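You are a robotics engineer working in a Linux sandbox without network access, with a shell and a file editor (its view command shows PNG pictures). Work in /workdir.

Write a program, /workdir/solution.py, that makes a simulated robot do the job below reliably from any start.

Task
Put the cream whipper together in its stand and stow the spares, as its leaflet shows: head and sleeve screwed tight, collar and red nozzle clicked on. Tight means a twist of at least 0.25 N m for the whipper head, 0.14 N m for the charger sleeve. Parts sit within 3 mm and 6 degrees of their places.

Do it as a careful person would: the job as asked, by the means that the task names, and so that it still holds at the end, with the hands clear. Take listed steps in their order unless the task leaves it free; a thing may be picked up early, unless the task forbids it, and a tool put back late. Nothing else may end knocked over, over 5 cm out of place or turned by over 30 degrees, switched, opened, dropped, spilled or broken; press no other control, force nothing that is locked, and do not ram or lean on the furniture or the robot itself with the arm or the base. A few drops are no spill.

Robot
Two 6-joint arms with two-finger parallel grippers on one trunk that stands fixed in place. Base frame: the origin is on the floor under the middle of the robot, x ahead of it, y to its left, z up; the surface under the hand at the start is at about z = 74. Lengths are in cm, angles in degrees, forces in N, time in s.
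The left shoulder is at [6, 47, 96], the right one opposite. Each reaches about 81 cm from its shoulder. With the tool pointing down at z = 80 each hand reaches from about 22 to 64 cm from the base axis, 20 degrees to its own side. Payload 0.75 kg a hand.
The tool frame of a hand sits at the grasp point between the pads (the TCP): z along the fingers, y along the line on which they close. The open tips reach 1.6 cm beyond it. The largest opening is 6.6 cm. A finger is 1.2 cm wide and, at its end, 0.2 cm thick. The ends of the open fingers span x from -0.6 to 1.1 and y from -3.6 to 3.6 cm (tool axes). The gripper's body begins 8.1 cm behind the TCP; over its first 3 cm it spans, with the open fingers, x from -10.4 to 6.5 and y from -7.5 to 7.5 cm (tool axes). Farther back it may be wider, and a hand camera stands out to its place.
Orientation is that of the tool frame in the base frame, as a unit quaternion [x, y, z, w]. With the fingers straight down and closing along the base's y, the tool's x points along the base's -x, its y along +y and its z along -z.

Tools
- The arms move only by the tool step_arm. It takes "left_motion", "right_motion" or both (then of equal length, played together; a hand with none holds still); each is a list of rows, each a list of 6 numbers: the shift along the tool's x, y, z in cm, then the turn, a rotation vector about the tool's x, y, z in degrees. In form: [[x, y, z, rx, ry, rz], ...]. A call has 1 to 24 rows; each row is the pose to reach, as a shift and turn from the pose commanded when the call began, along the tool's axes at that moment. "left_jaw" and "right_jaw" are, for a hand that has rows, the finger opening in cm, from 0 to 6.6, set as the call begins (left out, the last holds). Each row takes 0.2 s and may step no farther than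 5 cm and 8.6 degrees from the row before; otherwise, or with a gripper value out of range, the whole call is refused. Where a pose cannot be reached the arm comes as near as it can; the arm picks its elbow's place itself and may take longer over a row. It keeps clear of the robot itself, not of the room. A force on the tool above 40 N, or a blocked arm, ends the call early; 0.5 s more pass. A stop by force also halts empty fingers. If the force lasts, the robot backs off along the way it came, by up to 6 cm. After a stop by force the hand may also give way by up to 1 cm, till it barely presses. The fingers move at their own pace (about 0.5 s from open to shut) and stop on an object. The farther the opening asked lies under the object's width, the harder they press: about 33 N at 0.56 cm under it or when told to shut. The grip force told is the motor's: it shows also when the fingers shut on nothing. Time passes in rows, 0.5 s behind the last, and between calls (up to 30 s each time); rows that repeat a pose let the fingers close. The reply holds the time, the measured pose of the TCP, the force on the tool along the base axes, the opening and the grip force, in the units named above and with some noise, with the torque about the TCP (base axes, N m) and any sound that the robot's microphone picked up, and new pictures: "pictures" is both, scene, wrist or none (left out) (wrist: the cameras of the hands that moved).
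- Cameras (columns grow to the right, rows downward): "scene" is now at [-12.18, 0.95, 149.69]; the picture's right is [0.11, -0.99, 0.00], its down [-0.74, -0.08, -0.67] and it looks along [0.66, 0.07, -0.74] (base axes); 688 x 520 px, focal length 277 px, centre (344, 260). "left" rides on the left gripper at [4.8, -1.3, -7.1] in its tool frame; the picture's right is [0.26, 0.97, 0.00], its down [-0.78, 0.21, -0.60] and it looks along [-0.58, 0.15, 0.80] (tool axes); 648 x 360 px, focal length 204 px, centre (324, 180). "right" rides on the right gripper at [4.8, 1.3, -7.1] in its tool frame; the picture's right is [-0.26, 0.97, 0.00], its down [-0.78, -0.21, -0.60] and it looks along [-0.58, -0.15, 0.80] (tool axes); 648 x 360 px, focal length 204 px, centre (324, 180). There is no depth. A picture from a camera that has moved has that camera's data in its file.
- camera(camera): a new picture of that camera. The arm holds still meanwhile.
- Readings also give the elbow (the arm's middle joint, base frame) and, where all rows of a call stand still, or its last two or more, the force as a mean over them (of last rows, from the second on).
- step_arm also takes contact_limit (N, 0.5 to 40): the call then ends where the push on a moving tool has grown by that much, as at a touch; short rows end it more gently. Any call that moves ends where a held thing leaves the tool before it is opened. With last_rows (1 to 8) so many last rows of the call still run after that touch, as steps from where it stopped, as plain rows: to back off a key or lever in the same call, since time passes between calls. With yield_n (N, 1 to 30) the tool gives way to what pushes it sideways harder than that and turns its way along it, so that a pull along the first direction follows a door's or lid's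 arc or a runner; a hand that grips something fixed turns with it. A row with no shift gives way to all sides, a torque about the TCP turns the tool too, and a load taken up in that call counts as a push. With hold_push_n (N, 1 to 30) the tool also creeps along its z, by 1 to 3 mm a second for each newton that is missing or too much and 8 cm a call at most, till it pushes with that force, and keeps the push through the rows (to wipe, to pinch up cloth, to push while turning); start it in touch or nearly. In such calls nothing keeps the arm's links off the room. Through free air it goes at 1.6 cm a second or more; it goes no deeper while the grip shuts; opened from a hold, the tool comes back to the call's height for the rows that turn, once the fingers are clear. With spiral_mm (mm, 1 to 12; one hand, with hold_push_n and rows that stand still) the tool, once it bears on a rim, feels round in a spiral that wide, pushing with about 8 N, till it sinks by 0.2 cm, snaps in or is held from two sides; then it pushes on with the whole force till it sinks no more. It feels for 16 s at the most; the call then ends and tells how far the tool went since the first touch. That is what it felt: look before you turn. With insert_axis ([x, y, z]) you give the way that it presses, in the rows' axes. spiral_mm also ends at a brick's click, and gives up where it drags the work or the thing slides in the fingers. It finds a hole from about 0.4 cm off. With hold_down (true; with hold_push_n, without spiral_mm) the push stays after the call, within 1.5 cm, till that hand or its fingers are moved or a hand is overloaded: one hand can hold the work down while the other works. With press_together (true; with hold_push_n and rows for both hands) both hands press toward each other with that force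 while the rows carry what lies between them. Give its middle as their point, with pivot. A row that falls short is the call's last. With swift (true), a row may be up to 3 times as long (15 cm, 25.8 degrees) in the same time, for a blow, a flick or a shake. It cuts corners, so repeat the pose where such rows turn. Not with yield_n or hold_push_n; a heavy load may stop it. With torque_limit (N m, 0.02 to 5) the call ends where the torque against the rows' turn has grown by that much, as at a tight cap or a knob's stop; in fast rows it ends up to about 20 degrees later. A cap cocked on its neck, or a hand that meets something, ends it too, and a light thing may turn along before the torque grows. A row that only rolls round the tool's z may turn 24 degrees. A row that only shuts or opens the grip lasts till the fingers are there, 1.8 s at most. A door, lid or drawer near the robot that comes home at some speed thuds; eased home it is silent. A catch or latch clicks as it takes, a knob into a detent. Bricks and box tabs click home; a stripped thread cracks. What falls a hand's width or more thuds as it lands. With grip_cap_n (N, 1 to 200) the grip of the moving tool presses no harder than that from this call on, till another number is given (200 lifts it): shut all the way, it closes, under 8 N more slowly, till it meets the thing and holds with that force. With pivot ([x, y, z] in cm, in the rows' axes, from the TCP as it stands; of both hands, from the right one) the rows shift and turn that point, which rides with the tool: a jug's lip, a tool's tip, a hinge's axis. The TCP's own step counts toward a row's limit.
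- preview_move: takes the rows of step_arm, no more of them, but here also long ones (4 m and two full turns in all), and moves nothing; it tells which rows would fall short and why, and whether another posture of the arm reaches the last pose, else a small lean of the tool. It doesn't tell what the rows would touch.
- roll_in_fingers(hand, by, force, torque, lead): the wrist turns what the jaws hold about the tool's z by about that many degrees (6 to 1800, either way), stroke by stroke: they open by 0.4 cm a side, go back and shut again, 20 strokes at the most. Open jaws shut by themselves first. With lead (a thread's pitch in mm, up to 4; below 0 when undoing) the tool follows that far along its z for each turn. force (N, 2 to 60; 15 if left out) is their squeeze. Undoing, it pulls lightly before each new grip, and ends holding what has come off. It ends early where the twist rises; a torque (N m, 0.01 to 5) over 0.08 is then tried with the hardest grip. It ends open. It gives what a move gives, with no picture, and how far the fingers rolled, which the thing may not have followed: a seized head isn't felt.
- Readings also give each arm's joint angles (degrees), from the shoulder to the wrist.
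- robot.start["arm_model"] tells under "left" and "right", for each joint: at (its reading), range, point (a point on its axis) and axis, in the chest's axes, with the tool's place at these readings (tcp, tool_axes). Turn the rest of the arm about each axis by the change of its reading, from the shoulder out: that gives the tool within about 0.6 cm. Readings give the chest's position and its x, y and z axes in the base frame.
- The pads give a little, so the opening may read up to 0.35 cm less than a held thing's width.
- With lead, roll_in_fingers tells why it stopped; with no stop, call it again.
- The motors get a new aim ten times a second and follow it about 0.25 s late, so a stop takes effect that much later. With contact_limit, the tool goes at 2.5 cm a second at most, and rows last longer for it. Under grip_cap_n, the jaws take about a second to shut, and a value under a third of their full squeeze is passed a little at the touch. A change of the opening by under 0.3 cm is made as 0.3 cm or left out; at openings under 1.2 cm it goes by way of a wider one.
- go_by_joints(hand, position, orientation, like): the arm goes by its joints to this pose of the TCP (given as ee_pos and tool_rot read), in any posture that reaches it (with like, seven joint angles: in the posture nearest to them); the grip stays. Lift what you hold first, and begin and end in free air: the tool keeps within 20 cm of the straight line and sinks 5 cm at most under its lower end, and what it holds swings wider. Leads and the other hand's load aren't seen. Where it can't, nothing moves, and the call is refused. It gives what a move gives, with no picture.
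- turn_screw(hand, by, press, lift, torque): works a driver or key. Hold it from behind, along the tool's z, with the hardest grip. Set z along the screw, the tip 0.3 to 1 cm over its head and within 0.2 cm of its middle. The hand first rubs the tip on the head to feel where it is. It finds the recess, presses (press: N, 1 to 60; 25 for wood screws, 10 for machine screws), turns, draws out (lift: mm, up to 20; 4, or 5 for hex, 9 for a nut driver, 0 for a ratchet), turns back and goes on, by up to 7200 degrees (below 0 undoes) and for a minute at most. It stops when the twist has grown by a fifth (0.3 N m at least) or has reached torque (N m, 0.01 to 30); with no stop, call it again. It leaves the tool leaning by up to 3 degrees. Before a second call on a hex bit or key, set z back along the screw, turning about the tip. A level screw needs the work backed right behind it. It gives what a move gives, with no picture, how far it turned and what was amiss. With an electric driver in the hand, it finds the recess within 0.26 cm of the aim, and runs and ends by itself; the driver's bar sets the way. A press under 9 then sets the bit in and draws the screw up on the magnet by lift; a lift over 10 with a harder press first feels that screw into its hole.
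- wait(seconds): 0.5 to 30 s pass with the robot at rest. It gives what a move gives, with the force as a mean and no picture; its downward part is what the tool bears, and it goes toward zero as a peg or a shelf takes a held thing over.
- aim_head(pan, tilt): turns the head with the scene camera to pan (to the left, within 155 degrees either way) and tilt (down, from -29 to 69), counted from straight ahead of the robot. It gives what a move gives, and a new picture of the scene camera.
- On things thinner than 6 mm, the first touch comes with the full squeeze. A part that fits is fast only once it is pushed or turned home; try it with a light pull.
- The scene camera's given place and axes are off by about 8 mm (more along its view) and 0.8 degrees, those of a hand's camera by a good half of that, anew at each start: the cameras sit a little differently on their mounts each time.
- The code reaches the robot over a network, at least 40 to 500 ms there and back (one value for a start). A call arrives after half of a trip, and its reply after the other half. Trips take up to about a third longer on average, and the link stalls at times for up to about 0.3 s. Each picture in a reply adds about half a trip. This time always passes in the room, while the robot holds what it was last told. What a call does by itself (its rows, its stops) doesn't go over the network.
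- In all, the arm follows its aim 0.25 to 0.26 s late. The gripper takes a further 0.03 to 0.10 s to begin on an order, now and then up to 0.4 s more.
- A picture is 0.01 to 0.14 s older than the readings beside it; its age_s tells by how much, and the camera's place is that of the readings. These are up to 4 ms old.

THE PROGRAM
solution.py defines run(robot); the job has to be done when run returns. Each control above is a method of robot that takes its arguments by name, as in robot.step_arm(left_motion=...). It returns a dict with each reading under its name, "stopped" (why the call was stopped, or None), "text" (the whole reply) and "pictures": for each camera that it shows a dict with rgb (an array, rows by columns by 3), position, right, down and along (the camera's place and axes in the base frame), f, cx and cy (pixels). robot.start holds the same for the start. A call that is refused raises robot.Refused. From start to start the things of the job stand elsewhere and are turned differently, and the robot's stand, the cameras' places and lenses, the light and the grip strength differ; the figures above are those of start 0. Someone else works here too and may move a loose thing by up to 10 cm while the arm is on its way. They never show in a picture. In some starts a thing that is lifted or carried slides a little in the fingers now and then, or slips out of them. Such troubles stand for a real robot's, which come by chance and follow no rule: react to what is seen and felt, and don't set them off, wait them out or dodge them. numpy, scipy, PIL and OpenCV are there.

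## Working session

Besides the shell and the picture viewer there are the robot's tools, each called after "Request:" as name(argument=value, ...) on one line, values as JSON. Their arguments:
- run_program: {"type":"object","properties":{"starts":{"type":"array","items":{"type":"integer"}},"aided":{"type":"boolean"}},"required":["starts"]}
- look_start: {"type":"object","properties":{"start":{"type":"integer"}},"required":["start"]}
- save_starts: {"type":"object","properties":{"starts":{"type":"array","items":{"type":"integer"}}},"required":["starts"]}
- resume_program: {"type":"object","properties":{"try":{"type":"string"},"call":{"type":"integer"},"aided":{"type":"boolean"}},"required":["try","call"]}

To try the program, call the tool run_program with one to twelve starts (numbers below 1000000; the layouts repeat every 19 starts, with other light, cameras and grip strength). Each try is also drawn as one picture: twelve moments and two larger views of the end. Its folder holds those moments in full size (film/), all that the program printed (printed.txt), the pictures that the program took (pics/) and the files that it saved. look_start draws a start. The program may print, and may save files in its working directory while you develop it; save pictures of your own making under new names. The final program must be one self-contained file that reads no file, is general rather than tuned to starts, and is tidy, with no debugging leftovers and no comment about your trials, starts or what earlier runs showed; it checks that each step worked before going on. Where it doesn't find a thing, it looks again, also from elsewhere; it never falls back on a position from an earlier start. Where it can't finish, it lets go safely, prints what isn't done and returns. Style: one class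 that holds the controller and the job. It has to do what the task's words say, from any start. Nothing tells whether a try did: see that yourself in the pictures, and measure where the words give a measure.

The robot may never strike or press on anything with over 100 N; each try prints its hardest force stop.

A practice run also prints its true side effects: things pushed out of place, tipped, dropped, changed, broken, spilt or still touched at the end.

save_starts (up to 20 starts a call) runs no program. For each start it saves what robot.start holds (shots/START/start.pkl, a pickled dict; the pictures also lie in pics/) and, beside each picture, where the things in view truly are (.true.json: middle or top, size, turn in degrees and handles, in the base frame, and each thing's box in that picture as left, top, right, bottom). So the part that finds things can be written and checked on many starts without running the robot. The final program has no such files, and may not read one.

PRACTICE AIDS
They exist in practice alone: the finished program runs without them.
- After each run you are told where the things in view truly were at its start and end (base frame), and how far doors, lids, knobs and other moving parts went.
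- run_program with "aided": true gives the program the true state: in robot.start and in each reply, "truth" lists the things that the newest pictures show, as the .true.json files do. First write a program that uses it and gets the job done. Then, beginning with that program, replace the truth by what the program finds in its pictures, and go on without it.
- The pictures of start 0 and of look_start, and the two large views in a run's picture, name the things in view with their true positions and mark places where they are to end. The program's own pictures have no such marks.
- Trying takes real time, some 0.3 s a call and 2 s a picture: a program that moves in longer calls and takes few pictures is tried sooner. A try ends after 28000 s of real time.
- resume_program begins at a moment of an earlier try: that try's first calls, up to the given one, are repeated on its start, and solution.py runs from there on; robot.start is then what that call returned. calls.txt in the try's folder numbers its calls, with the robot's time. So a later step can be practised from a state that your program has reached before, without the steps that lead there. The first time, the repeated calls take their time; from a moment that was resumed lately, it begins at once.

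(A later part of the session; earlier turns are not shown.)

```bash
cd /workdir && sed -n 1,64p solution.py && sed -n 205,650p solution.py
```

```text
"""Puts a cream whipper together in its stand and stows the spares, with two soft arms.

Lengths are in cm, angles in degrees, forces in N.  A pose is a pair (position, rotation matrix).
A part's own frame has its origin in the middle of its foot and its z along its axis.
"""
from contextlib import suppress
from itertools import product
from types import SimpleNamespace as Record

import cv2
import numpy as np
from scipy.spatial.transform import Rotation

X, Y, Z = np.eye(3)
DOWN = np.diag([-1.0, 1.0, -1.0])
NUDGES = np.vstack([np.zeros(6), np.eye(6)])
TABLE = 74.0
TABLETOP = TABLE * Z, np.eye(3)
FAINT = 0.012

# ---------------------------------------------------------------- the robot
UPPER_ARM = np.array([5.955, 0.0, 30.0])
FOREARM = 30.0
HAND = 19.975
JOINT_LOW = np.array([-100, -95, 20, -168, 12, -170.0])
JOINT_HIGH = np.array([125, 68, 165, 168, 121, 170.0])
ERROR_SPREAD = [1.5, 0.4, 0.4, 4, 4, 4, 0.02, 0.02, 0.02, 0.12, 0.12, 0.12, 0.4, 0.4, 0.3, 0.25, 0.25, 0.01]
STIFFNESS = np.array([43, 265, 227, 78, 37, 10.4])
JOINT_SCATTER = np.array([0.06, 0.03, 0.07, 0, 0, 0.03])
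DEAD_BAND = np.array([0.29, 0.66, 0.36, 0.13, 0.09, 0.37])
MOUNTS = {"left": ([4.842, -1.303, -7.035], [-31.19, -24.02, 72.40]),
          "right": ([4.825, 1.377, -7.204], [-25.72, -33.39, 100.83])}
# Straight pieces of a finger's outline: both ends (y counts from the jaw), the bright side, samples.
FINGER_EDGES = [([-0.238, 0.024, 1.2], [-2.415, 0.630, -4.8], 1, 14),
                ([0.7, -0.005, 1.487], [0.1, -0.005, 1.487], 1, 4),
                ([1.7, 2.085, -2.8], [0.892, 0.326, 1.2], 1, 12),
                ([1.0, 0.717, -5.662], [1.5, 0.717, -5.662], -1, 5),
                ([1.737, 0.666, -5.15], [1.116, 0.600, -4.5], -1, 5)]
# Convex pieces of a finger by their corners: z, distance from the jaw, half width.
FINGER_PIECES = [[(1.49, 0, 0.49), (1.49, 0.2, 0.49), (-5, 0.65, 2.84), (-4.4, 2.8, 1.68)],
                 [(z, out, half) for z, half in ((-4.1, 1.6), (-4.9, 2.4), (-5.5, 2.65), (-6.4, 2.3))
                  for out in (0.6, 3.2)] + [(-8.1, 0.8, 1.7), (-8.1, 3.4, 1.7)]]
WIDE = 6.6
ROOM = 0.8
PAD = np.array([0.33, 0, 1.1])
# Balls that cover the gripper's body in the tool frame: x, y, z, radius.
BODY_BALLS = ([(x, y, -9.5, 1.7) for x in (-1.7, 2.3) for y in (-6.3, -3.8, -1.3, 1.3, 3.8, 6.3)]
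              + [(5.1, y, -7.6, 1.7) for y in (-1.3, 1.3)]
              + [(x, y, z, 2.3) for x, z in ((-7.2, -11.6), (-9.7, -11.2), (-4.8, -14)) for y in (-1, 1)]
              + [(0, 0, z, 3.4) for z in (-12.5, -16, -20)])
PARKED = np.array([0.0, -35, 115, 0, 90, 0])
SURVEY = {"left": [[-14, -4, 116, 26, 76, -98], [2, -24, 132, 6, 74, -82], [14, -2, 114, -34, 48, -138],
                   [48, -20, 134, -46, 50, -68], [60, -16, 130, -44, 70, -42], [70, 44, 46, -42, 88, -116],
                   [50, 48, 34, 18, 102, 52], [72, -6, 118, -22, 60, 88], [-10, -8, 116, 40, 42, 126]],
          "right": [[-6, -38, 154, 58, 20, 120], [-4, 4, 110, 28, 38, 140], [-4, 16, 96, 58, 62, 58],
                    [30, 32, 62, 44, 82, 58], [80, 34, 64, -44, 80, 104], [62, -26, 134, -34, 72, -22],
                    [34, -14, 134, -36, 20, -128], [64, 44, 38, -24, 90, -114], [38, 16, 88, -38, 74, -138],
                    [20, 28, 68, 8, 90, -70], [22, -20, 124, -24, 54, -68]]}
# A grip's tilts against a part's axis, and its spins about that axis.
TILTS = np.arange(-150, 151, 10.0)
SPINS = np.arange(0, 360, 10.0)
# The heights above its place on the table at which a part and the hand around it need room.
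ON_TABLE = (0, 1.5, 3)

    height, span = corners[:, 2].max(), norm(corners[:, :2]).max()
    return Record(pieces=pieces, plate=plate, rims=np.array(rims), flanks=np.reshape(flanks, (-1, 6)), solids=solids,
                  corners=corners, height=height, span=span, bound=np.hypot(span, height / 2), weight=weight,
                  knobs=knobs)


def step_of(kind, host, seat, rim, caught, slack, score, clear=None, lowest=0.1, click=False, press=None, thread=None):
    """A step of the leaflet.  seat is the place of the part's foot on its host.

    Above the seat, the part hangs free at clear, may bear on a rim at rim, and is surely in below caught; the hand
    needs room down to lowest.  slack is the part's play to the sides, and score how well its edges match once it is in.
    press is the height and the opening at which the fingertips can press it home."""
    return Record(kind=kind, host=host, seat=seat, rim=rim, caught=caught, slack=slack, score=score, clear=clear or rim,
                  rises=(lowest, rim, (clear or rim) + 2.2), click=click, press=press, thread=thread)


ATTITUDES = np.array([swing(Z, unit(lean + Z)) @ about(Z, roll) @ DOWN
                      for lean in disc(1.3, 0.3) for roll in np.arange(0, 360, 20)])

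# ---------------------------------------------------------------- the things
CUP = lathe((1.4, 3.45), (3.4, 3.45), bore=3.17, mouths="top", at=(-6.5, 0))
TUBES = [lathe((1.4, 1.27), (4.6, 1.27), bore=1.05, mouths="top", at=(x, 2.6)) for x in (1.07, 5.07, 9.07)]
PEGS = [lathe((1.4, 0.39), (2.25, 0.39), at=(x, -2.6)) for x in (2.55, 7.57)]
INLET = lathe((2.4, 1.2), (5.2, 1.2), bore=1.0, mouths="top", at=(1.47, 0))
OUTLET = lathe((2.4, 0.69), (3.4, 0.69), bore=0.39, mouths="top", at=(-1.75, 0))
STAND = shape_of(CUP, *TUBES, *PEGS, plate=(11.2, 5.2, 1.35))
FLASK = shape_of(lathe((0, 2.7), (0.12, 2.92), (0.35, 3), (9.1, 3), (9.8, 2.52), (11.5, 2.52), bore=2.23, mouths="top"),
                 weight=3.0)
SEAL = shape_of(lathe((0, 2.0), (0.8, 2.1), (0.8, 2.5), (1.1, 2.5), bore=1.68, mouths="top foot"))
HEAD = shape_of(lathe((0, 3), (2.4, 3)), INLET, OUTLET, extra=[(0, 3.7, 0, 2.8, 0, 0.75, 0.4)])
PIN = shape_of(lathe((0, 0.25), (0.88, 0.25), (0.88, 0.6), (1.7, 0.6)))
COLLAR = shape_of(lathe((0, 1.05), (2.03, 1.05), (2.03, 0.45), (2.65, 0.45), (2.8, 0.33), bore=0.8, mouths="foot"))
NOZZLE = shape_of(lathe((0, 0.84), (1.15, 0.84), (2.2, 0.5), (2.57, 0.5), bore=0.6, mouths="foot"))
CHARGER = shape_of(lathe((0, 0.43), (0.7, 0.43), (1.6, 0.9), (5.8, 0.9), (6.3, 0.56), (6.5, 0.15)))
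SLEEVE = shape_of(lathe((0, 1.55), (5.78, 1.55), (6, 1.3), bore=1.32, mouths="foot"))
BLOCK = shape_of(*[lathe((1, 1.38), (4, 1.38), bore=1.08, mouths="top", at=(x, 0)) for x in (-8, -4, 0, 4)],
                 lathe((1, 0.7), (2, 0.7), at=(8.45, 0)), plate=(11, 2.5, 1))
BOTTLE = shape_of(lathe((0, 2.4), (10, 2.4), (12.8, 1.2), (15, 1.2), (15, 1.45), (16, 1.45), bore=0.8, mouths="top"))
JIGGER = shape_of(lathe((0, 1.75), (3.4, 0.8), (7.5, 2.05), bore=1.9, mouths="top"))
LEAFLET = shape_of(plate=(15.2, 21, 0.1), extra=[(-0.3 * deep, 0, -deep - 4, 0, 15.2 - 0.9 * deep, 21, 0)
                                                 for deep in (0, 4, 8, 12)])
UNSEEN = shape_of(extra=[(55, -15, 0, 16.5, 35, 75, 0), (76.5, -15, 0, 27, 13.5, 75, 0)])
OFF_MAP = shape_of(extra=[(55, -75, 0, 16.5, 35, 20, 0)])
DECK = shape_of(extra=[(0, 0, 3, 10.2, 18.3, 62, 0), (6, 47, 10, 20, 0, 0, 9), (6, -47, 10, 20, 0, 0, 9)])

# Each kind's shape, its tint against the table (brightness, red, blue), how well its edges usually match,
# how many there are, and the tilts at which it can rest.
KINDS = {name: Record(shape=shape, tint=np.array(tint), score=score, count=count, rests=rests)
         for name, shape, tint, score, count, rests in [
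    ("block", BLOCK, (-0.2, 0.25, -0.5), 0.42, 1, [0]),
    ("stand", STAND, (-1.25, 0.04, -0.06), 0.4, 1, [0]),
    ("brown bottle", BOTTLE, (-1.45, 0.3, -0.35), 0.45, 1, [0]),
    ("yellow bottle", BOTTLE, (-0.95, 0.2, -1.1), 0.35, 1, [0]),
    ("blue bottle", BOTTLE, (-1.15, 0, 0.3), 0.35, 1, [0]),
    ("jigger", JIGGER, (-1, 0.2, -1.1), 0.5, 1, [0]),
    ("flask", FLASK, (-0.4, 0, 0), 0.58, 1, [0, 90]),
    ("head", HEAD, (-1, 0, 0), 0.55, 1, [0]),
    ("seal", SEAL, (-0.3, 0.55, -0.5), 0.7, 1, [0, 180]),
    ("red nozzle", NOZZLE, (-0.8, 1.05, -0.2), 0.5, 1, [105, 0]),
    ("blue nozzle", NOZZLE, (-1, -0.4, 0.5), 0.55, 1, [0, 105]),
    ("clear bottle", BOTTLE, (-0.4, 0, -0.05), 0.32, 1, [0]),
    ("sleeve", SLEEVE, (0.1, 0, 0), 0.55, 1, [90, 0, 180]),
    ("charger", CHARGER, (-0.5, 0, 0), 0.55, 4, [0, 90]),
    ("pin", PIN, (-0.7, 0.25, -0.8), 0.4, 1, [0, 90, 180]),
    ("collar", COLLAR, (-0.3, 0, 0), 0.35, 1, [90, 0]),
    ("white nozzle", NOZZLE, (-0.2, 0, 0), 0.38, 1, [0, 105])]}
# Each part's width between the fingers, the squeeze, and where it may be pinched, the best place first
# (height on the part, depth along the fingers, offset from its axis).
GRIPS = {name: Record(width=width, open=min(width + ROOM, WIDE), force=force, pinches=pinches)
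         for name, width, force, *pinches in [
    ("flask", 6.0, 200, (6.8, 0.9)),
    ("seal", 0.95, 15, (0.95, 1.1, 2.09), (0.95, 1.1, -2.09)),
    ("head", 6.0, 200, (1.3, 0.9)),
    ("pin", 1.2, 200, (1.48, 1.15), (1.1, 1.35)),
    ("collar", 2.1, 200, (1.2, 1.05), (1.2, 1.3)),
    ("charger", 1.8, 200, (5.0, 0.8), (5.0, 1.25), (3.6, 1.25), (2.3, 1.25)),
    ("sleeve", 3.1, 200, (4.7, 0.85), (5.0, 1.25), (3.0, 1.2), (1.2, 1.2)),
    *[(colour + " nozzle", 1.68, 200, (0.85, 1.15), (0.8, 1.33)) for colour in ("red", "white", "blue")]]}
# The leaflet's steps.
STEPS = [
    step_of("flask", "stand", CUP.at + 1.4 * Z, rim=2.0, caught=1.2, slack=0.2, score=0.4),
    step_of("seal", "flask", 10.7 * Z, rim=0.8, caught=0.62, slack=0.2, score=0.62, lowest=0.7, press=(1.1, 4.0)),
    step_of("head", "flask", 10.2 * Z, rim=1.6, caught=1.1, slack=0.16, score=0.4,
            thread=Record(pitch=0.233, twist=0.25, press=32, lift=2.5, across=(2.65, 5.11))),
    step_of("pin", "head", OUTLET.top - 0.88 * Z, rim=0.88, caught=0.55, slack=0.13, score=0.3),
    step_of("collar", "head", OUTLET.at + 2.6 * Z, rim=0.82, caught=0.5, slack=0.11, score=0.23, clear=1.65,
            click=True, press=(2.03, 1.3)),
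    step_of("red nozzle", "head", OUTLET.at + 4.65 * Z, rim=0.8, caught=0.5, slack=0.15, score=0.35,
            click=True, press=(2.5, 0.5)),
    step_of("charger", "head", INLET.at + 2.4 * Z, rim=1.6, caught=0.7, slack=0.3, score=0.35, clear=2.8),
    step_of("sleeve", "head", INLET.top - 1.4 * Z, rim=1.4, caught=0.95, slack=0.11, score=0.4, clear=5.1,
            thread=Record(pitch=0.15, twist=0.14, press=19, lift=0, across=None)),
    step_of("white nozzle", "stand", PEGS[0].at + 1.4 * Z, rim=0.85, caught=0.45, slack=0.18, score=0.29),
    step_of("blue nozzle", "stand", PEGS[1].at + 1.4 * Z, rim=0.85, caught=0.45, slack=0.18, score=0.29),
    *[step_of("charger", "stand", tube.at + 1.4 * Z, rim=2.0, caught=0.9, slack=0.3, score=0.31, clear=3.2)
      for tube in TUBES]]
TURNS = 3
LEVELS = {"stand": TABLE, "flask": TABLE + 1.4, "head": TABLE + 11.6}
# The table as a map, at a height at which every part has some body.
CELL = 0.2
GROUND = np.stack(np.meshgrid(np.arange(20, 78, CELL), np.arange(-58, 56, CELL), TABLE + 0.9), -1)[:, :, 0]


class Whipper:
    """The controller of both arms and the job that they do."""

    def __init__(self, robot):
        self.robot = robot
        self.reply = robot.start
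        self.arms = []
        for name, side in (("left", -1), ("right", 1)):
            arm = Record(name=name, side=side, shoulder=np.array([6.0, -47.0 * side, 96.0]),
                         errors=np.zeros(18), mount=np.zeros(6), push=np.zeros(6), point=np.zeros(3),
                         jaw=WIDE, held=None, grip=None, width=0.0)
            self.read(arm)
            arm.aim = self.forward(arm, arm.q + self.lead(arm, arm.q))
            self.arms.append(arm)
        self.things = [Record(kind="deck", shape=DECK, pose=TABLETOP, host=None)]
        self.unknown = []
        self.inland = []
        self.doubtful = []
        self.lost = []
        self.snaps = 0
        self.thud = False
        self.last_seen = {}
        self.chance = np.random.default_rng(0)

    # ------------------------------------------------------------ kinematics
    @staticmethod
    def chain(arm, q):
        """Elbow, wrist, tool position and tool rotation, seen from the shoulder, for joint angles (..., 6)."""
        q = np.moveaxis(np.asarray(q, float), -1, 0)
        waist = about(Z, arm.side * q[0])
        elbow = waist @ about(Y, q[1]) @ UPPER_ARM
        forearm = waist @ about(Y, q[1] + q[2])
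        wrist = elbow + FOREARM * forearm[..., 2]
        tool = forearm @ about(Z, arm.side * q[3]) @ about(Y, q[4]) @ about(Z, arm.side * q[5])
        return elbow, wrist, wrist + HAND * tool[..., 2], tool

    def forward(self, arm, q):
        """Where the robot takes its tool to be at these joint readings."""
        place, rotation = self.chain(arm, q)[2:]
        return arm.shoulder + place, rotation

    @staticmethod
    def footing(arm, errors):
        """Where an arm truly stands.  Its errors are those of six joints, the camera's mount and the footing."""
        return arm.shoulder + errors[..., 12:15], turn(errors[..., 15:])

    def tool(self, arm, q=None, errors=None):
        """Where the tool truly is at these joint readings."""
        errors = arm.errors if errors is None else errors
        return compose(self.footing(arm, errors), self.chain(arm, (arm.q if q is None else q) + errors[..., :6])[2:])

    def joints_for(self, arm, pose):
        """The joint readings that truly put the tool at a pose, or at many."""
        pose = compose(inverse(self.footing(arm, arm.errors)), pose)
        wrist = pose[0] - HAND * pose[1][..., 2]
        upper = norm(UPPER_ARM)
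        span = np.clip(norm(wrist), 1.0, upper + FOREARM - 1e-6)
        slope = np.degrees(np.arctan2(norm(wrist[..., :2]), wrist[..., 2]))
        first = slope - np.degrees(np.arccos((upper ** 2 + span ** 2 - FOREARM ** 2) / (2 * upper * span)))
        second = slope + np.degrees(np.arccos((FOREARM ** 2 + span ** 2 - upper ** 2) / (2 * FOREARM * span)))
        first = first - angle_between(UPPER_ARM, Z)
        rest = np.swapaxes(about(Z, heading(wrist)) @ about(Y, second), -1, -2) @ pose[1]
        return np.stack([arm.side * heading(wrist), first, second - first, arm.side * heading(rest[..., 2]),
                         angle_between(rest[..., 2], Z), arm.side * heading(rest[..., 2, :] * [-1, 1, 1])],
                        -1) - arm.errors[:6]

    @staticmethod
    def leeway(q):
        """How far joint angles lie inside the range in which the arm works well."""
        return np.minimum(q - JOINT_LOW, JOINT_HIGH - q).min(-1)

    # ------------------------------------------------------------ moving
    def read(self, arm):
        """Takes the joint angles from the last reply, sharpened by the finer reading of the tool's pose."""
        q = np.delete(np.array(self.reply[arm.name + "_joint angles"], float), 2)
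        place, rotation = self.forward(arm, q + 0.1 * NUDGES)
        told = Rotation.from_quat(self.reply[arm.name + "_tool_rot"]).as_matrix()
        miss = np.hstack([5 * (place - self.reply[arm.name + "_ee_pos"]), 0.5 * turn_of(rotation @ told.T)])
        slope = (miss[1:] - miss[0]) / 0.1
        arm.q = q - np.linalg.solve(slope @ slope.T + np.eye(6), slope @ miss[0])
        arm.opening = self.reply[arm.name + "_opening"]

    def call(self, control, **arguments):
        try:
            reply = getattr(self.robot, control)(**arguments)
        except self.robot.Refused as refusal:
            raise RuntimeError(f"the robot refused a call: {refusal}") from refusal
        if "left_ee_pos" in reply:
            self.reply = reply
            for arm in self.arms:
                self.read(arm)
        sounds = "".join(line for line in reply["text"].split("\n") if "heard" in line)
        self.snaps += "snap" in sounds
        self.thud |= "thud" in sounds
        return reply

    def lead(self, arm, q, push=np.zeros(6)):
        """How far the soft joints have to be aimed ahead to bear their weight and to push.

        push is a force and a torque (N m) along the base axes, at the arm's point of work."""
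        elbow, wrist, place, rotation = self.chain(arm, (q + arm.errors[:6])[..., None, :] + 0.01 * NUDGES)
        push = np.asarray(push)[..., None, :]
        work = (0.06 * elbow[..., 2] + 0.08 * wrist[..., 2] + 0.4 * rotation[..., 2, 2]
                + 0.01 * ((place + rotation @ arm.point) * push[..., :3]).sum(-1))
        if arm.held:
            work += 0.01 * arm.held.shape.weight * place[..., 2]
        turned = 0.5 * np.cross(rotation[..., :1, :, :], rotation, axis=-2).sum(-1)
        work += (turned * push[..., 3:]).sum(-1)
        return np.degrees(np.degrees(work[..., 1:] - work[..., :1]) / 0.01 / STIFFNESS)

    def play(self, arm, aims, **options):
        """Sends tool poses as rows, with more between where a step is too long.  Tells whether all ran as asked."""
        poses = [arm.aim]
        for pose in zip(*aims):
            shift, rotation = pose[0] - poses[-1][0], turn_of(pose[1] @ poses[-1][1].T)
            count = int(max(norm(shift) / 4.9, norm(rotation) / 8.4)) + 1
            poses += [(pose[0] - share * shift, turn(-share * rotation) @ pose[1])
                      for share in np.arange(count)[::-1] / count]
        for first in range(1, len(poses), 24):
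            chunk = poses[first:first + 24]
            moves = [compose(inverse(arm.aim), pose) for pose in chunk]
            rows = [np.r_[shift, turn_of(rotation)].tolist() for shift, rotation in moves]
            reply = self.call("step_arm", **{arm.name + "_motion": rows}, **options)
            arm.aim = chunk[-1]
            if reply["stopped"] or "short by" in reply["text"]:
                arm.aim, arm.push = self.forward(arm, arm.q + self.lead(arm, arm.q)), np.zeros(6)
            if arm.held and ("left the tool" in reply["text"] or arm.opening < 0.3 * arm.width):
                thing, arm.held = arm.held, None
                if not thing.host:
                    self.forget(thing, self.tool(arm)[0])
                raise RuntimeError(f"the {thing.kind} slipped out of the fingers")
            if arm.aim is not chunk[-1]:
                return False
        return True

    def follow(self, arm, path, push=None, **options):
        """Drives the joint readings along a path, leading each joint by its friction's dead band.

        With a push the arm is in touch, and the push grows to that on the way.  Without one it ends in
        free air, where what remains of the error tells what the motors truly aim at.  They take up a new
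        aim only after a clear step, so the last rows step within the shoulder's dead band."""
        path = np.atleast_2d(path)
        pushes = np.linspace(arm.push, np.zeros(6) if push is None else push, len(path) + 1)[1:]
        lean = np.clip(np.diff(np.vstack([arm.q, path]), axis=0) / 0.01, -1, 1)
        aims = path + lean * DEAD_BAND + self.lead(arm, path, pushes)
        if push is None:
            rest = aims[-1] - lean[-1] * DEAD_BAND * [1, 1, 1, 0, 0, 1]
            aims = np.vstack([aims, aims[-1], rest + np.outer([0.35, -0.1], NUDGES[2]) * np.copysign(1, lean[-1, 1])])
        arm.push = pushes[-1]
        ran = self.play(arm, self.forward(arm, aims), **options)
        if ran and push is None:
            miss = np.clip(path[-1] - arm.q, -3, 3)
            arm.aim = self.forward(arm, aims[-1] - miss * np.clip(np.abs(miss), 0.35, 0.6))
        return ran

    def pace(self, arm, path, speed):
        """Rows along a dense joint path: gentle at both ends, and no longer than speed (cm a row) between."""
        (place, rotation), bends = self.forward(arm, path), np.abs(np.diff(path, axis=0)).max(1)
        if bends.max() > 90:
            raise RuntimeError(f"the {arm.name} wrist would have to flip over")
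        turned = norm(turn_of(np.swapaxes(rotation[:-1], 1, 2) @ rotation[1:]))
        effort = np.max([norm(np.diff(place, axis=0)) / speed, turned / min(6.8, 4 * speed), bends / 10], axis=0)
        clock = np.concatenate([[0], np.cumsum(effort + 1e-9)])
        count = int(np.ceil(clock[-1] + min(1.5, clock[-1])))
        steps = np.minimum(1, np.minimum(0.6 * np.arange(1, count + 1), 0.3 * np.arange(count, 0, -1) + 0.05))
        ticks = np.cumsum(steps) / steps.sum() * clock[-1]
        return np.stack([np.interp(ticks, clock, angles) for angles in path.T], 1)

    def line(self, arm, start, end, count=12):
        """Joint readings along the straight way between two tool poses."""
        share = np.linspace(0, 1, count)[:, None]
        return self.joints_for(arm, (start[0] + share * (end[0] - start[0]),
                                     turn(share * turn_of(end[1] @ start[1].T)) @ start[1]))

    def slide(self, arm, pose, speed=1.0, push=None, **options):
        """Moves the tool straight to a pose."""
        path = self.line(arm, self.tool(arm), pose)
        if self.leeway(path[1:]).min() < min(-8, self.leeway(path[0])):
            raise RuntimeError(f"the {arm.name} arm can't make a straight move")
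        goal = self.sparing(arm, path[-1])
        path = np.where(goal == arm.q, goal, path + np.linspace(0, goal - path[-1], len(path)))
        return self.follow(arm, self.pace(arm, path, speed), push, **options)

    def sparing(self, arm, goal):
        """A posture that brings the point of work to the same place, but spares sticky joints small moves."""
        place, rotation = self.tool(arm, goal + 0.01 * NUDGES)
        place = place + rotation @ arm.point
        slope = np.hstack([(place[1:] - place[0]) * [1, 1, 0.5], 0.07 * turn_of(rotation[1:] @ rotation[0].T)]) / 0.01
        choices = []
        for still in product((False, True), (False, True), (False, True), [False], [False], (False, True)):
            still = np.array(still)
            q = np.where(still, arm.q, goal)
            q[~still] -= np.linalg.lstsq(slope[~still].T, (q - goal) @ slope, rcond=0.01)[0]
            choices.append((np.sum(((q - goal) @ slope) ** 2) + np.sum(JOINT_SCATTER[~still] ** 2), q))
        return min(choices, key=lambda choice: choice[0])[1]

    def settle(self, arm, pose, within=0.05, tries=5):
        """Nudges the tool in free air until it rests at a pose; its height counts less."""
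        for tried in range(tries):
            place, rotation = self.tool(arm)
            miss = place - pose[0] + (rotation - pose[1]) @ arm.point
            if norm(miss * [1, 1, 0.4]) < within * (1 + tried / 3) and norm(turn_of(rotation @ pose[1].T)) < 1.5:
                break
            self.slide(arm, pose)

    def set_jaw(self, arm, opening, force=200, rows=2):
        """Opens or shuts the fingers while the arm holds still."""
        arm.jaw = float(np.clip(opening, 0, WIDE))
        still = np.tile(arm.aim[0], (rows, 1)), np.tile(arm.aim[1], (rows, 1, 1))
        self.play(arm, still, grip_cap_n=force, **{arm.name + "_jaw": arm.jaw})

    # ------------------------------------------------------------ keeping clear
    @staticmethod
    def hand_balls(opening):
        """Balls over the fingers and the gripper's body, in the tool frame."""
        balls = []
        for depth in (0, 0.5, 1.1, 1.8, 2.6, 3.5, 4.5, 5.5, 6.6, 8.0):
            wedge = min(depth, 6.8)
            for out, half in ((0.1 * wedge, 0.5 + 0.34 * wedge), (0.2 + 0.44 * wedge, 0.5 + 0.24 * wedge)):
                across = (-half, 0, half) if depth < 3 else np.linspace(-half, half, 4)
                balls += [(0.33 + x, side * (opening / 2 + out), 1.52 - depth, 0.03 * depth)
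                          for x in across for side in (-1, 1)]
        return np.array(balls + BODY_BALLS)

    def load_balls(self, thing, grip):
        """Balls over a held thing, in the tool frame."""
        shape = thing.shape
        heights = np.linspace(0, shape.height, 2 + int(shape.height / 1.5))
        rim = about(Z, np.arange(0, 360, 45)) @ X * shape.span
        points = (rim[:, None] + np.outer(heights, Z)).reshape(-1, 3)
        return np.column_stack([grip[0] + points @ grip[1].T, np.zeros(len(points))])

    def arm_balls(self, arm, q, on_tool):
        """Centres (postures, balls, 3) and radii of the balls over a whole arm."""
        elbow, wrist, place, rotation = self.chain(arm, np.atleast_2d(q) + arm.errors[:6])
        foot = self.footing(arm, arm.errors)
        share = np.linspace(0, 0.88, 7)[:, None]
        centres = np.concatenate([place[:, None] + on_tool[:, :3] @ np.swapaxes(rotation, 1, 2),
                                  elbow[:, None] + share * (wrist - elbow)[:, None]], 1)
        return foot[0] + centres @ foot[1].T, np.concatenate([on_tool[:, 3], np.full(len(share), 3.8)])

    @staticmethod
    def distance_to(thing, points, knobs_only=False):
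        """How far points lie outside the solids of a thing, or just those beside its axis."""
        local = (points - thing.pose[0]) @ thing.pose[1]
        least = np.full(points.shape[:-1], 99.0)
        for x, y, low, high, half_x, half_y, radius in thing.shape.knobs if knobs_only else thing.shape.solids:
            over_x, over_y = np.abs(local[..., 0] - x) - half_x, np.abs(local[..., 1] - y) - half_y
            aside = (np.hypot(np.maximum(over_x, 0), np.maximum(over_y, 0))
                     + np.minimum(np.maximum(over_x, over_y), 0) - radius)
            above = np.maximum(low - local[..., 2], local[..., 2] - high)
            least = np.minimum(least, np.hypot(np.maximum(aside, 0), np.maximum(above, 0))
                               + np.minimum(np.maximum(aside, above), 0))
        return least

    def gaps(self, arm, q, opening=None, work=None, partner=None):
        """The gaps (up to 5 cm) between an arm with its load and each thing around, by thing and posture.

        With a part to work on, that part doesn't count, the fingertips may graze the table, and
        gaps count for less the farther they are from the fingers."""
        on_tool = self.hand_balls(arm.opening if opening is None else opening)
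        if arm.held and not work:
            on_tool = np.vstack([on_tool, self.load_balls(arm.held, arm.grip)])
        centres, radii = self.arm_balls(arm, q, on_tool)
        bulk = np.minimum(radii, 1.8) * bool(work)

        def least(gaps):
            return ((np.minimum(gaps, 5.0) + 0.35 * bulk) / (1 + 1.6 * bulk)).min(-1)

        heights, far = centres[..., 2] - TABLE - radii, np.full(len(centres), least(5.0))
        rows = [least(np.where(bool(work) & (radii < 0.1), np.maximum(8 * heights, 0.14 + 0.3 * heights), heights))]
        for thing in self.things + self.unknown:
            near = norm(centres - self.middle(thing)) < thing.shape.bound + radii + 5
            rows.append(far)
            if near.any() and thing is not arm.held:
                distances = np.full(near.shape, 99.0)
                distances[near] = self.distance_to(thing, centres[near], thing is work)
                rows[-1] = least(distances - radii)
        if partner:
            theirs, their_radii = self.arm_balls(partner, partner.q, np.array([(0, 0, -2, 6), (-2, 0, -11, 11)]))
            for centre, radius in zip(theirs[0], their_radii):
                near = norm(centres[:, 0] - centre).min() < 40
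                rows.append(least(norm(centres - centre) - radii - radius) if near else far)
        return np.array(rows)

    def clearance(self, arm, q, opening=None, work=None):
        return self.gaps(arm, q, opening, work).min(0)

    def partner(self, arm):
        return self.arms[arm.side < 0]

    @staticmethod
    def middle(thing):
        return thing.pose[0] + thing.pose[1][:, 2] * thing.shape.height / 2

    def route(self, arm, goal):
        """A joint path to a posture that keeps a margin from each thing, or near its ends the room it has there."""
        ends = np.array([arm.q, goal])
        room = self.gaps(arm, ends, partner=self.partner(arm)) - 0.25
        room = np.minimum(room, np.maximum(room.min(0), 1))[:, None]

        def leg(a, b, margin):
            path = np.linspace(a, b, 2 + int((np.abs(b - a) / [1.5, 1.5, 2, 4, 4, 8]).max()))
            away = (np.abs(path[:, None] - ends) * [1, 1, 1, 0.3, 0.3, 0.1]).max(2)
            needed = np.minimum(margin, (room + 0.12 * away).min(2))
            for stride in (5, 1):
                if (self.gaps(arm, path[::stride], partner=self.partner(arm)) < needed[:, ::stride]).any():
                    return None
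            return path

        def raised(q, rise, back):
            return np.clip(q + [0, -back, back - rise, 0, rise, 0], JOINT_LOW + 1, JOINT_HIGH - 1)

        detours = [[]] + [[raised(ends.mean(0), rise, rise / 2)] for rise in (8, 16, 26)]
        detours += [[raised(arm.q, rise, back), raised(goal, rise, back)]
                    for rise, back in ((8, 8), (16, 14), (26, 24), (20, 40), (40, 40))]
        detours += [[raised(q, *self.chance.uniform([0, -5], 45)) + self.chance.normal(size=6) * [8, 0, 0, 0, 0, 0]
                     for q in ends] for _ in range(60)]
        for margin, stops in product((2.5, 1.0), detours):
            stops, legs = [arm.q, *stops, goal], []
            while len(legs) < len(stops) - 1 and (not legs or legs[-1] is not None):
                legs.append(leg(stops[len(legs)], stops[len(legs) + 1], margin))
            if legs[-1] is not None:
                return np.vstack(legs)
        raise RuntimeError(f"no free way for the {arm.name} arm")

    def travel(self, arm, goal):
        """Takes an arm through free air to a posture, with the other arm out of the way."""
        if goal is not PARKED:
            self.park(self.partner(arm))
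        for speed in (3.5, 2.0, 1.2):
            ran = self.follow(arm, self.pace(arm, self.route(arm, np.array(goal, float)), speed))
            if ran and np.abs(arm.q - goal).max() < 4:
                return
            if self.reply["stopped"]:
                self.lift(arm, 5)
                break
        raise RuntimeError(f"the {arm.name} arm is held up on its way")

    def park(self, arm):
        if np.abs(arm.q - PARKED).max() > 5:
            self.travel(arm, PARKED)
```

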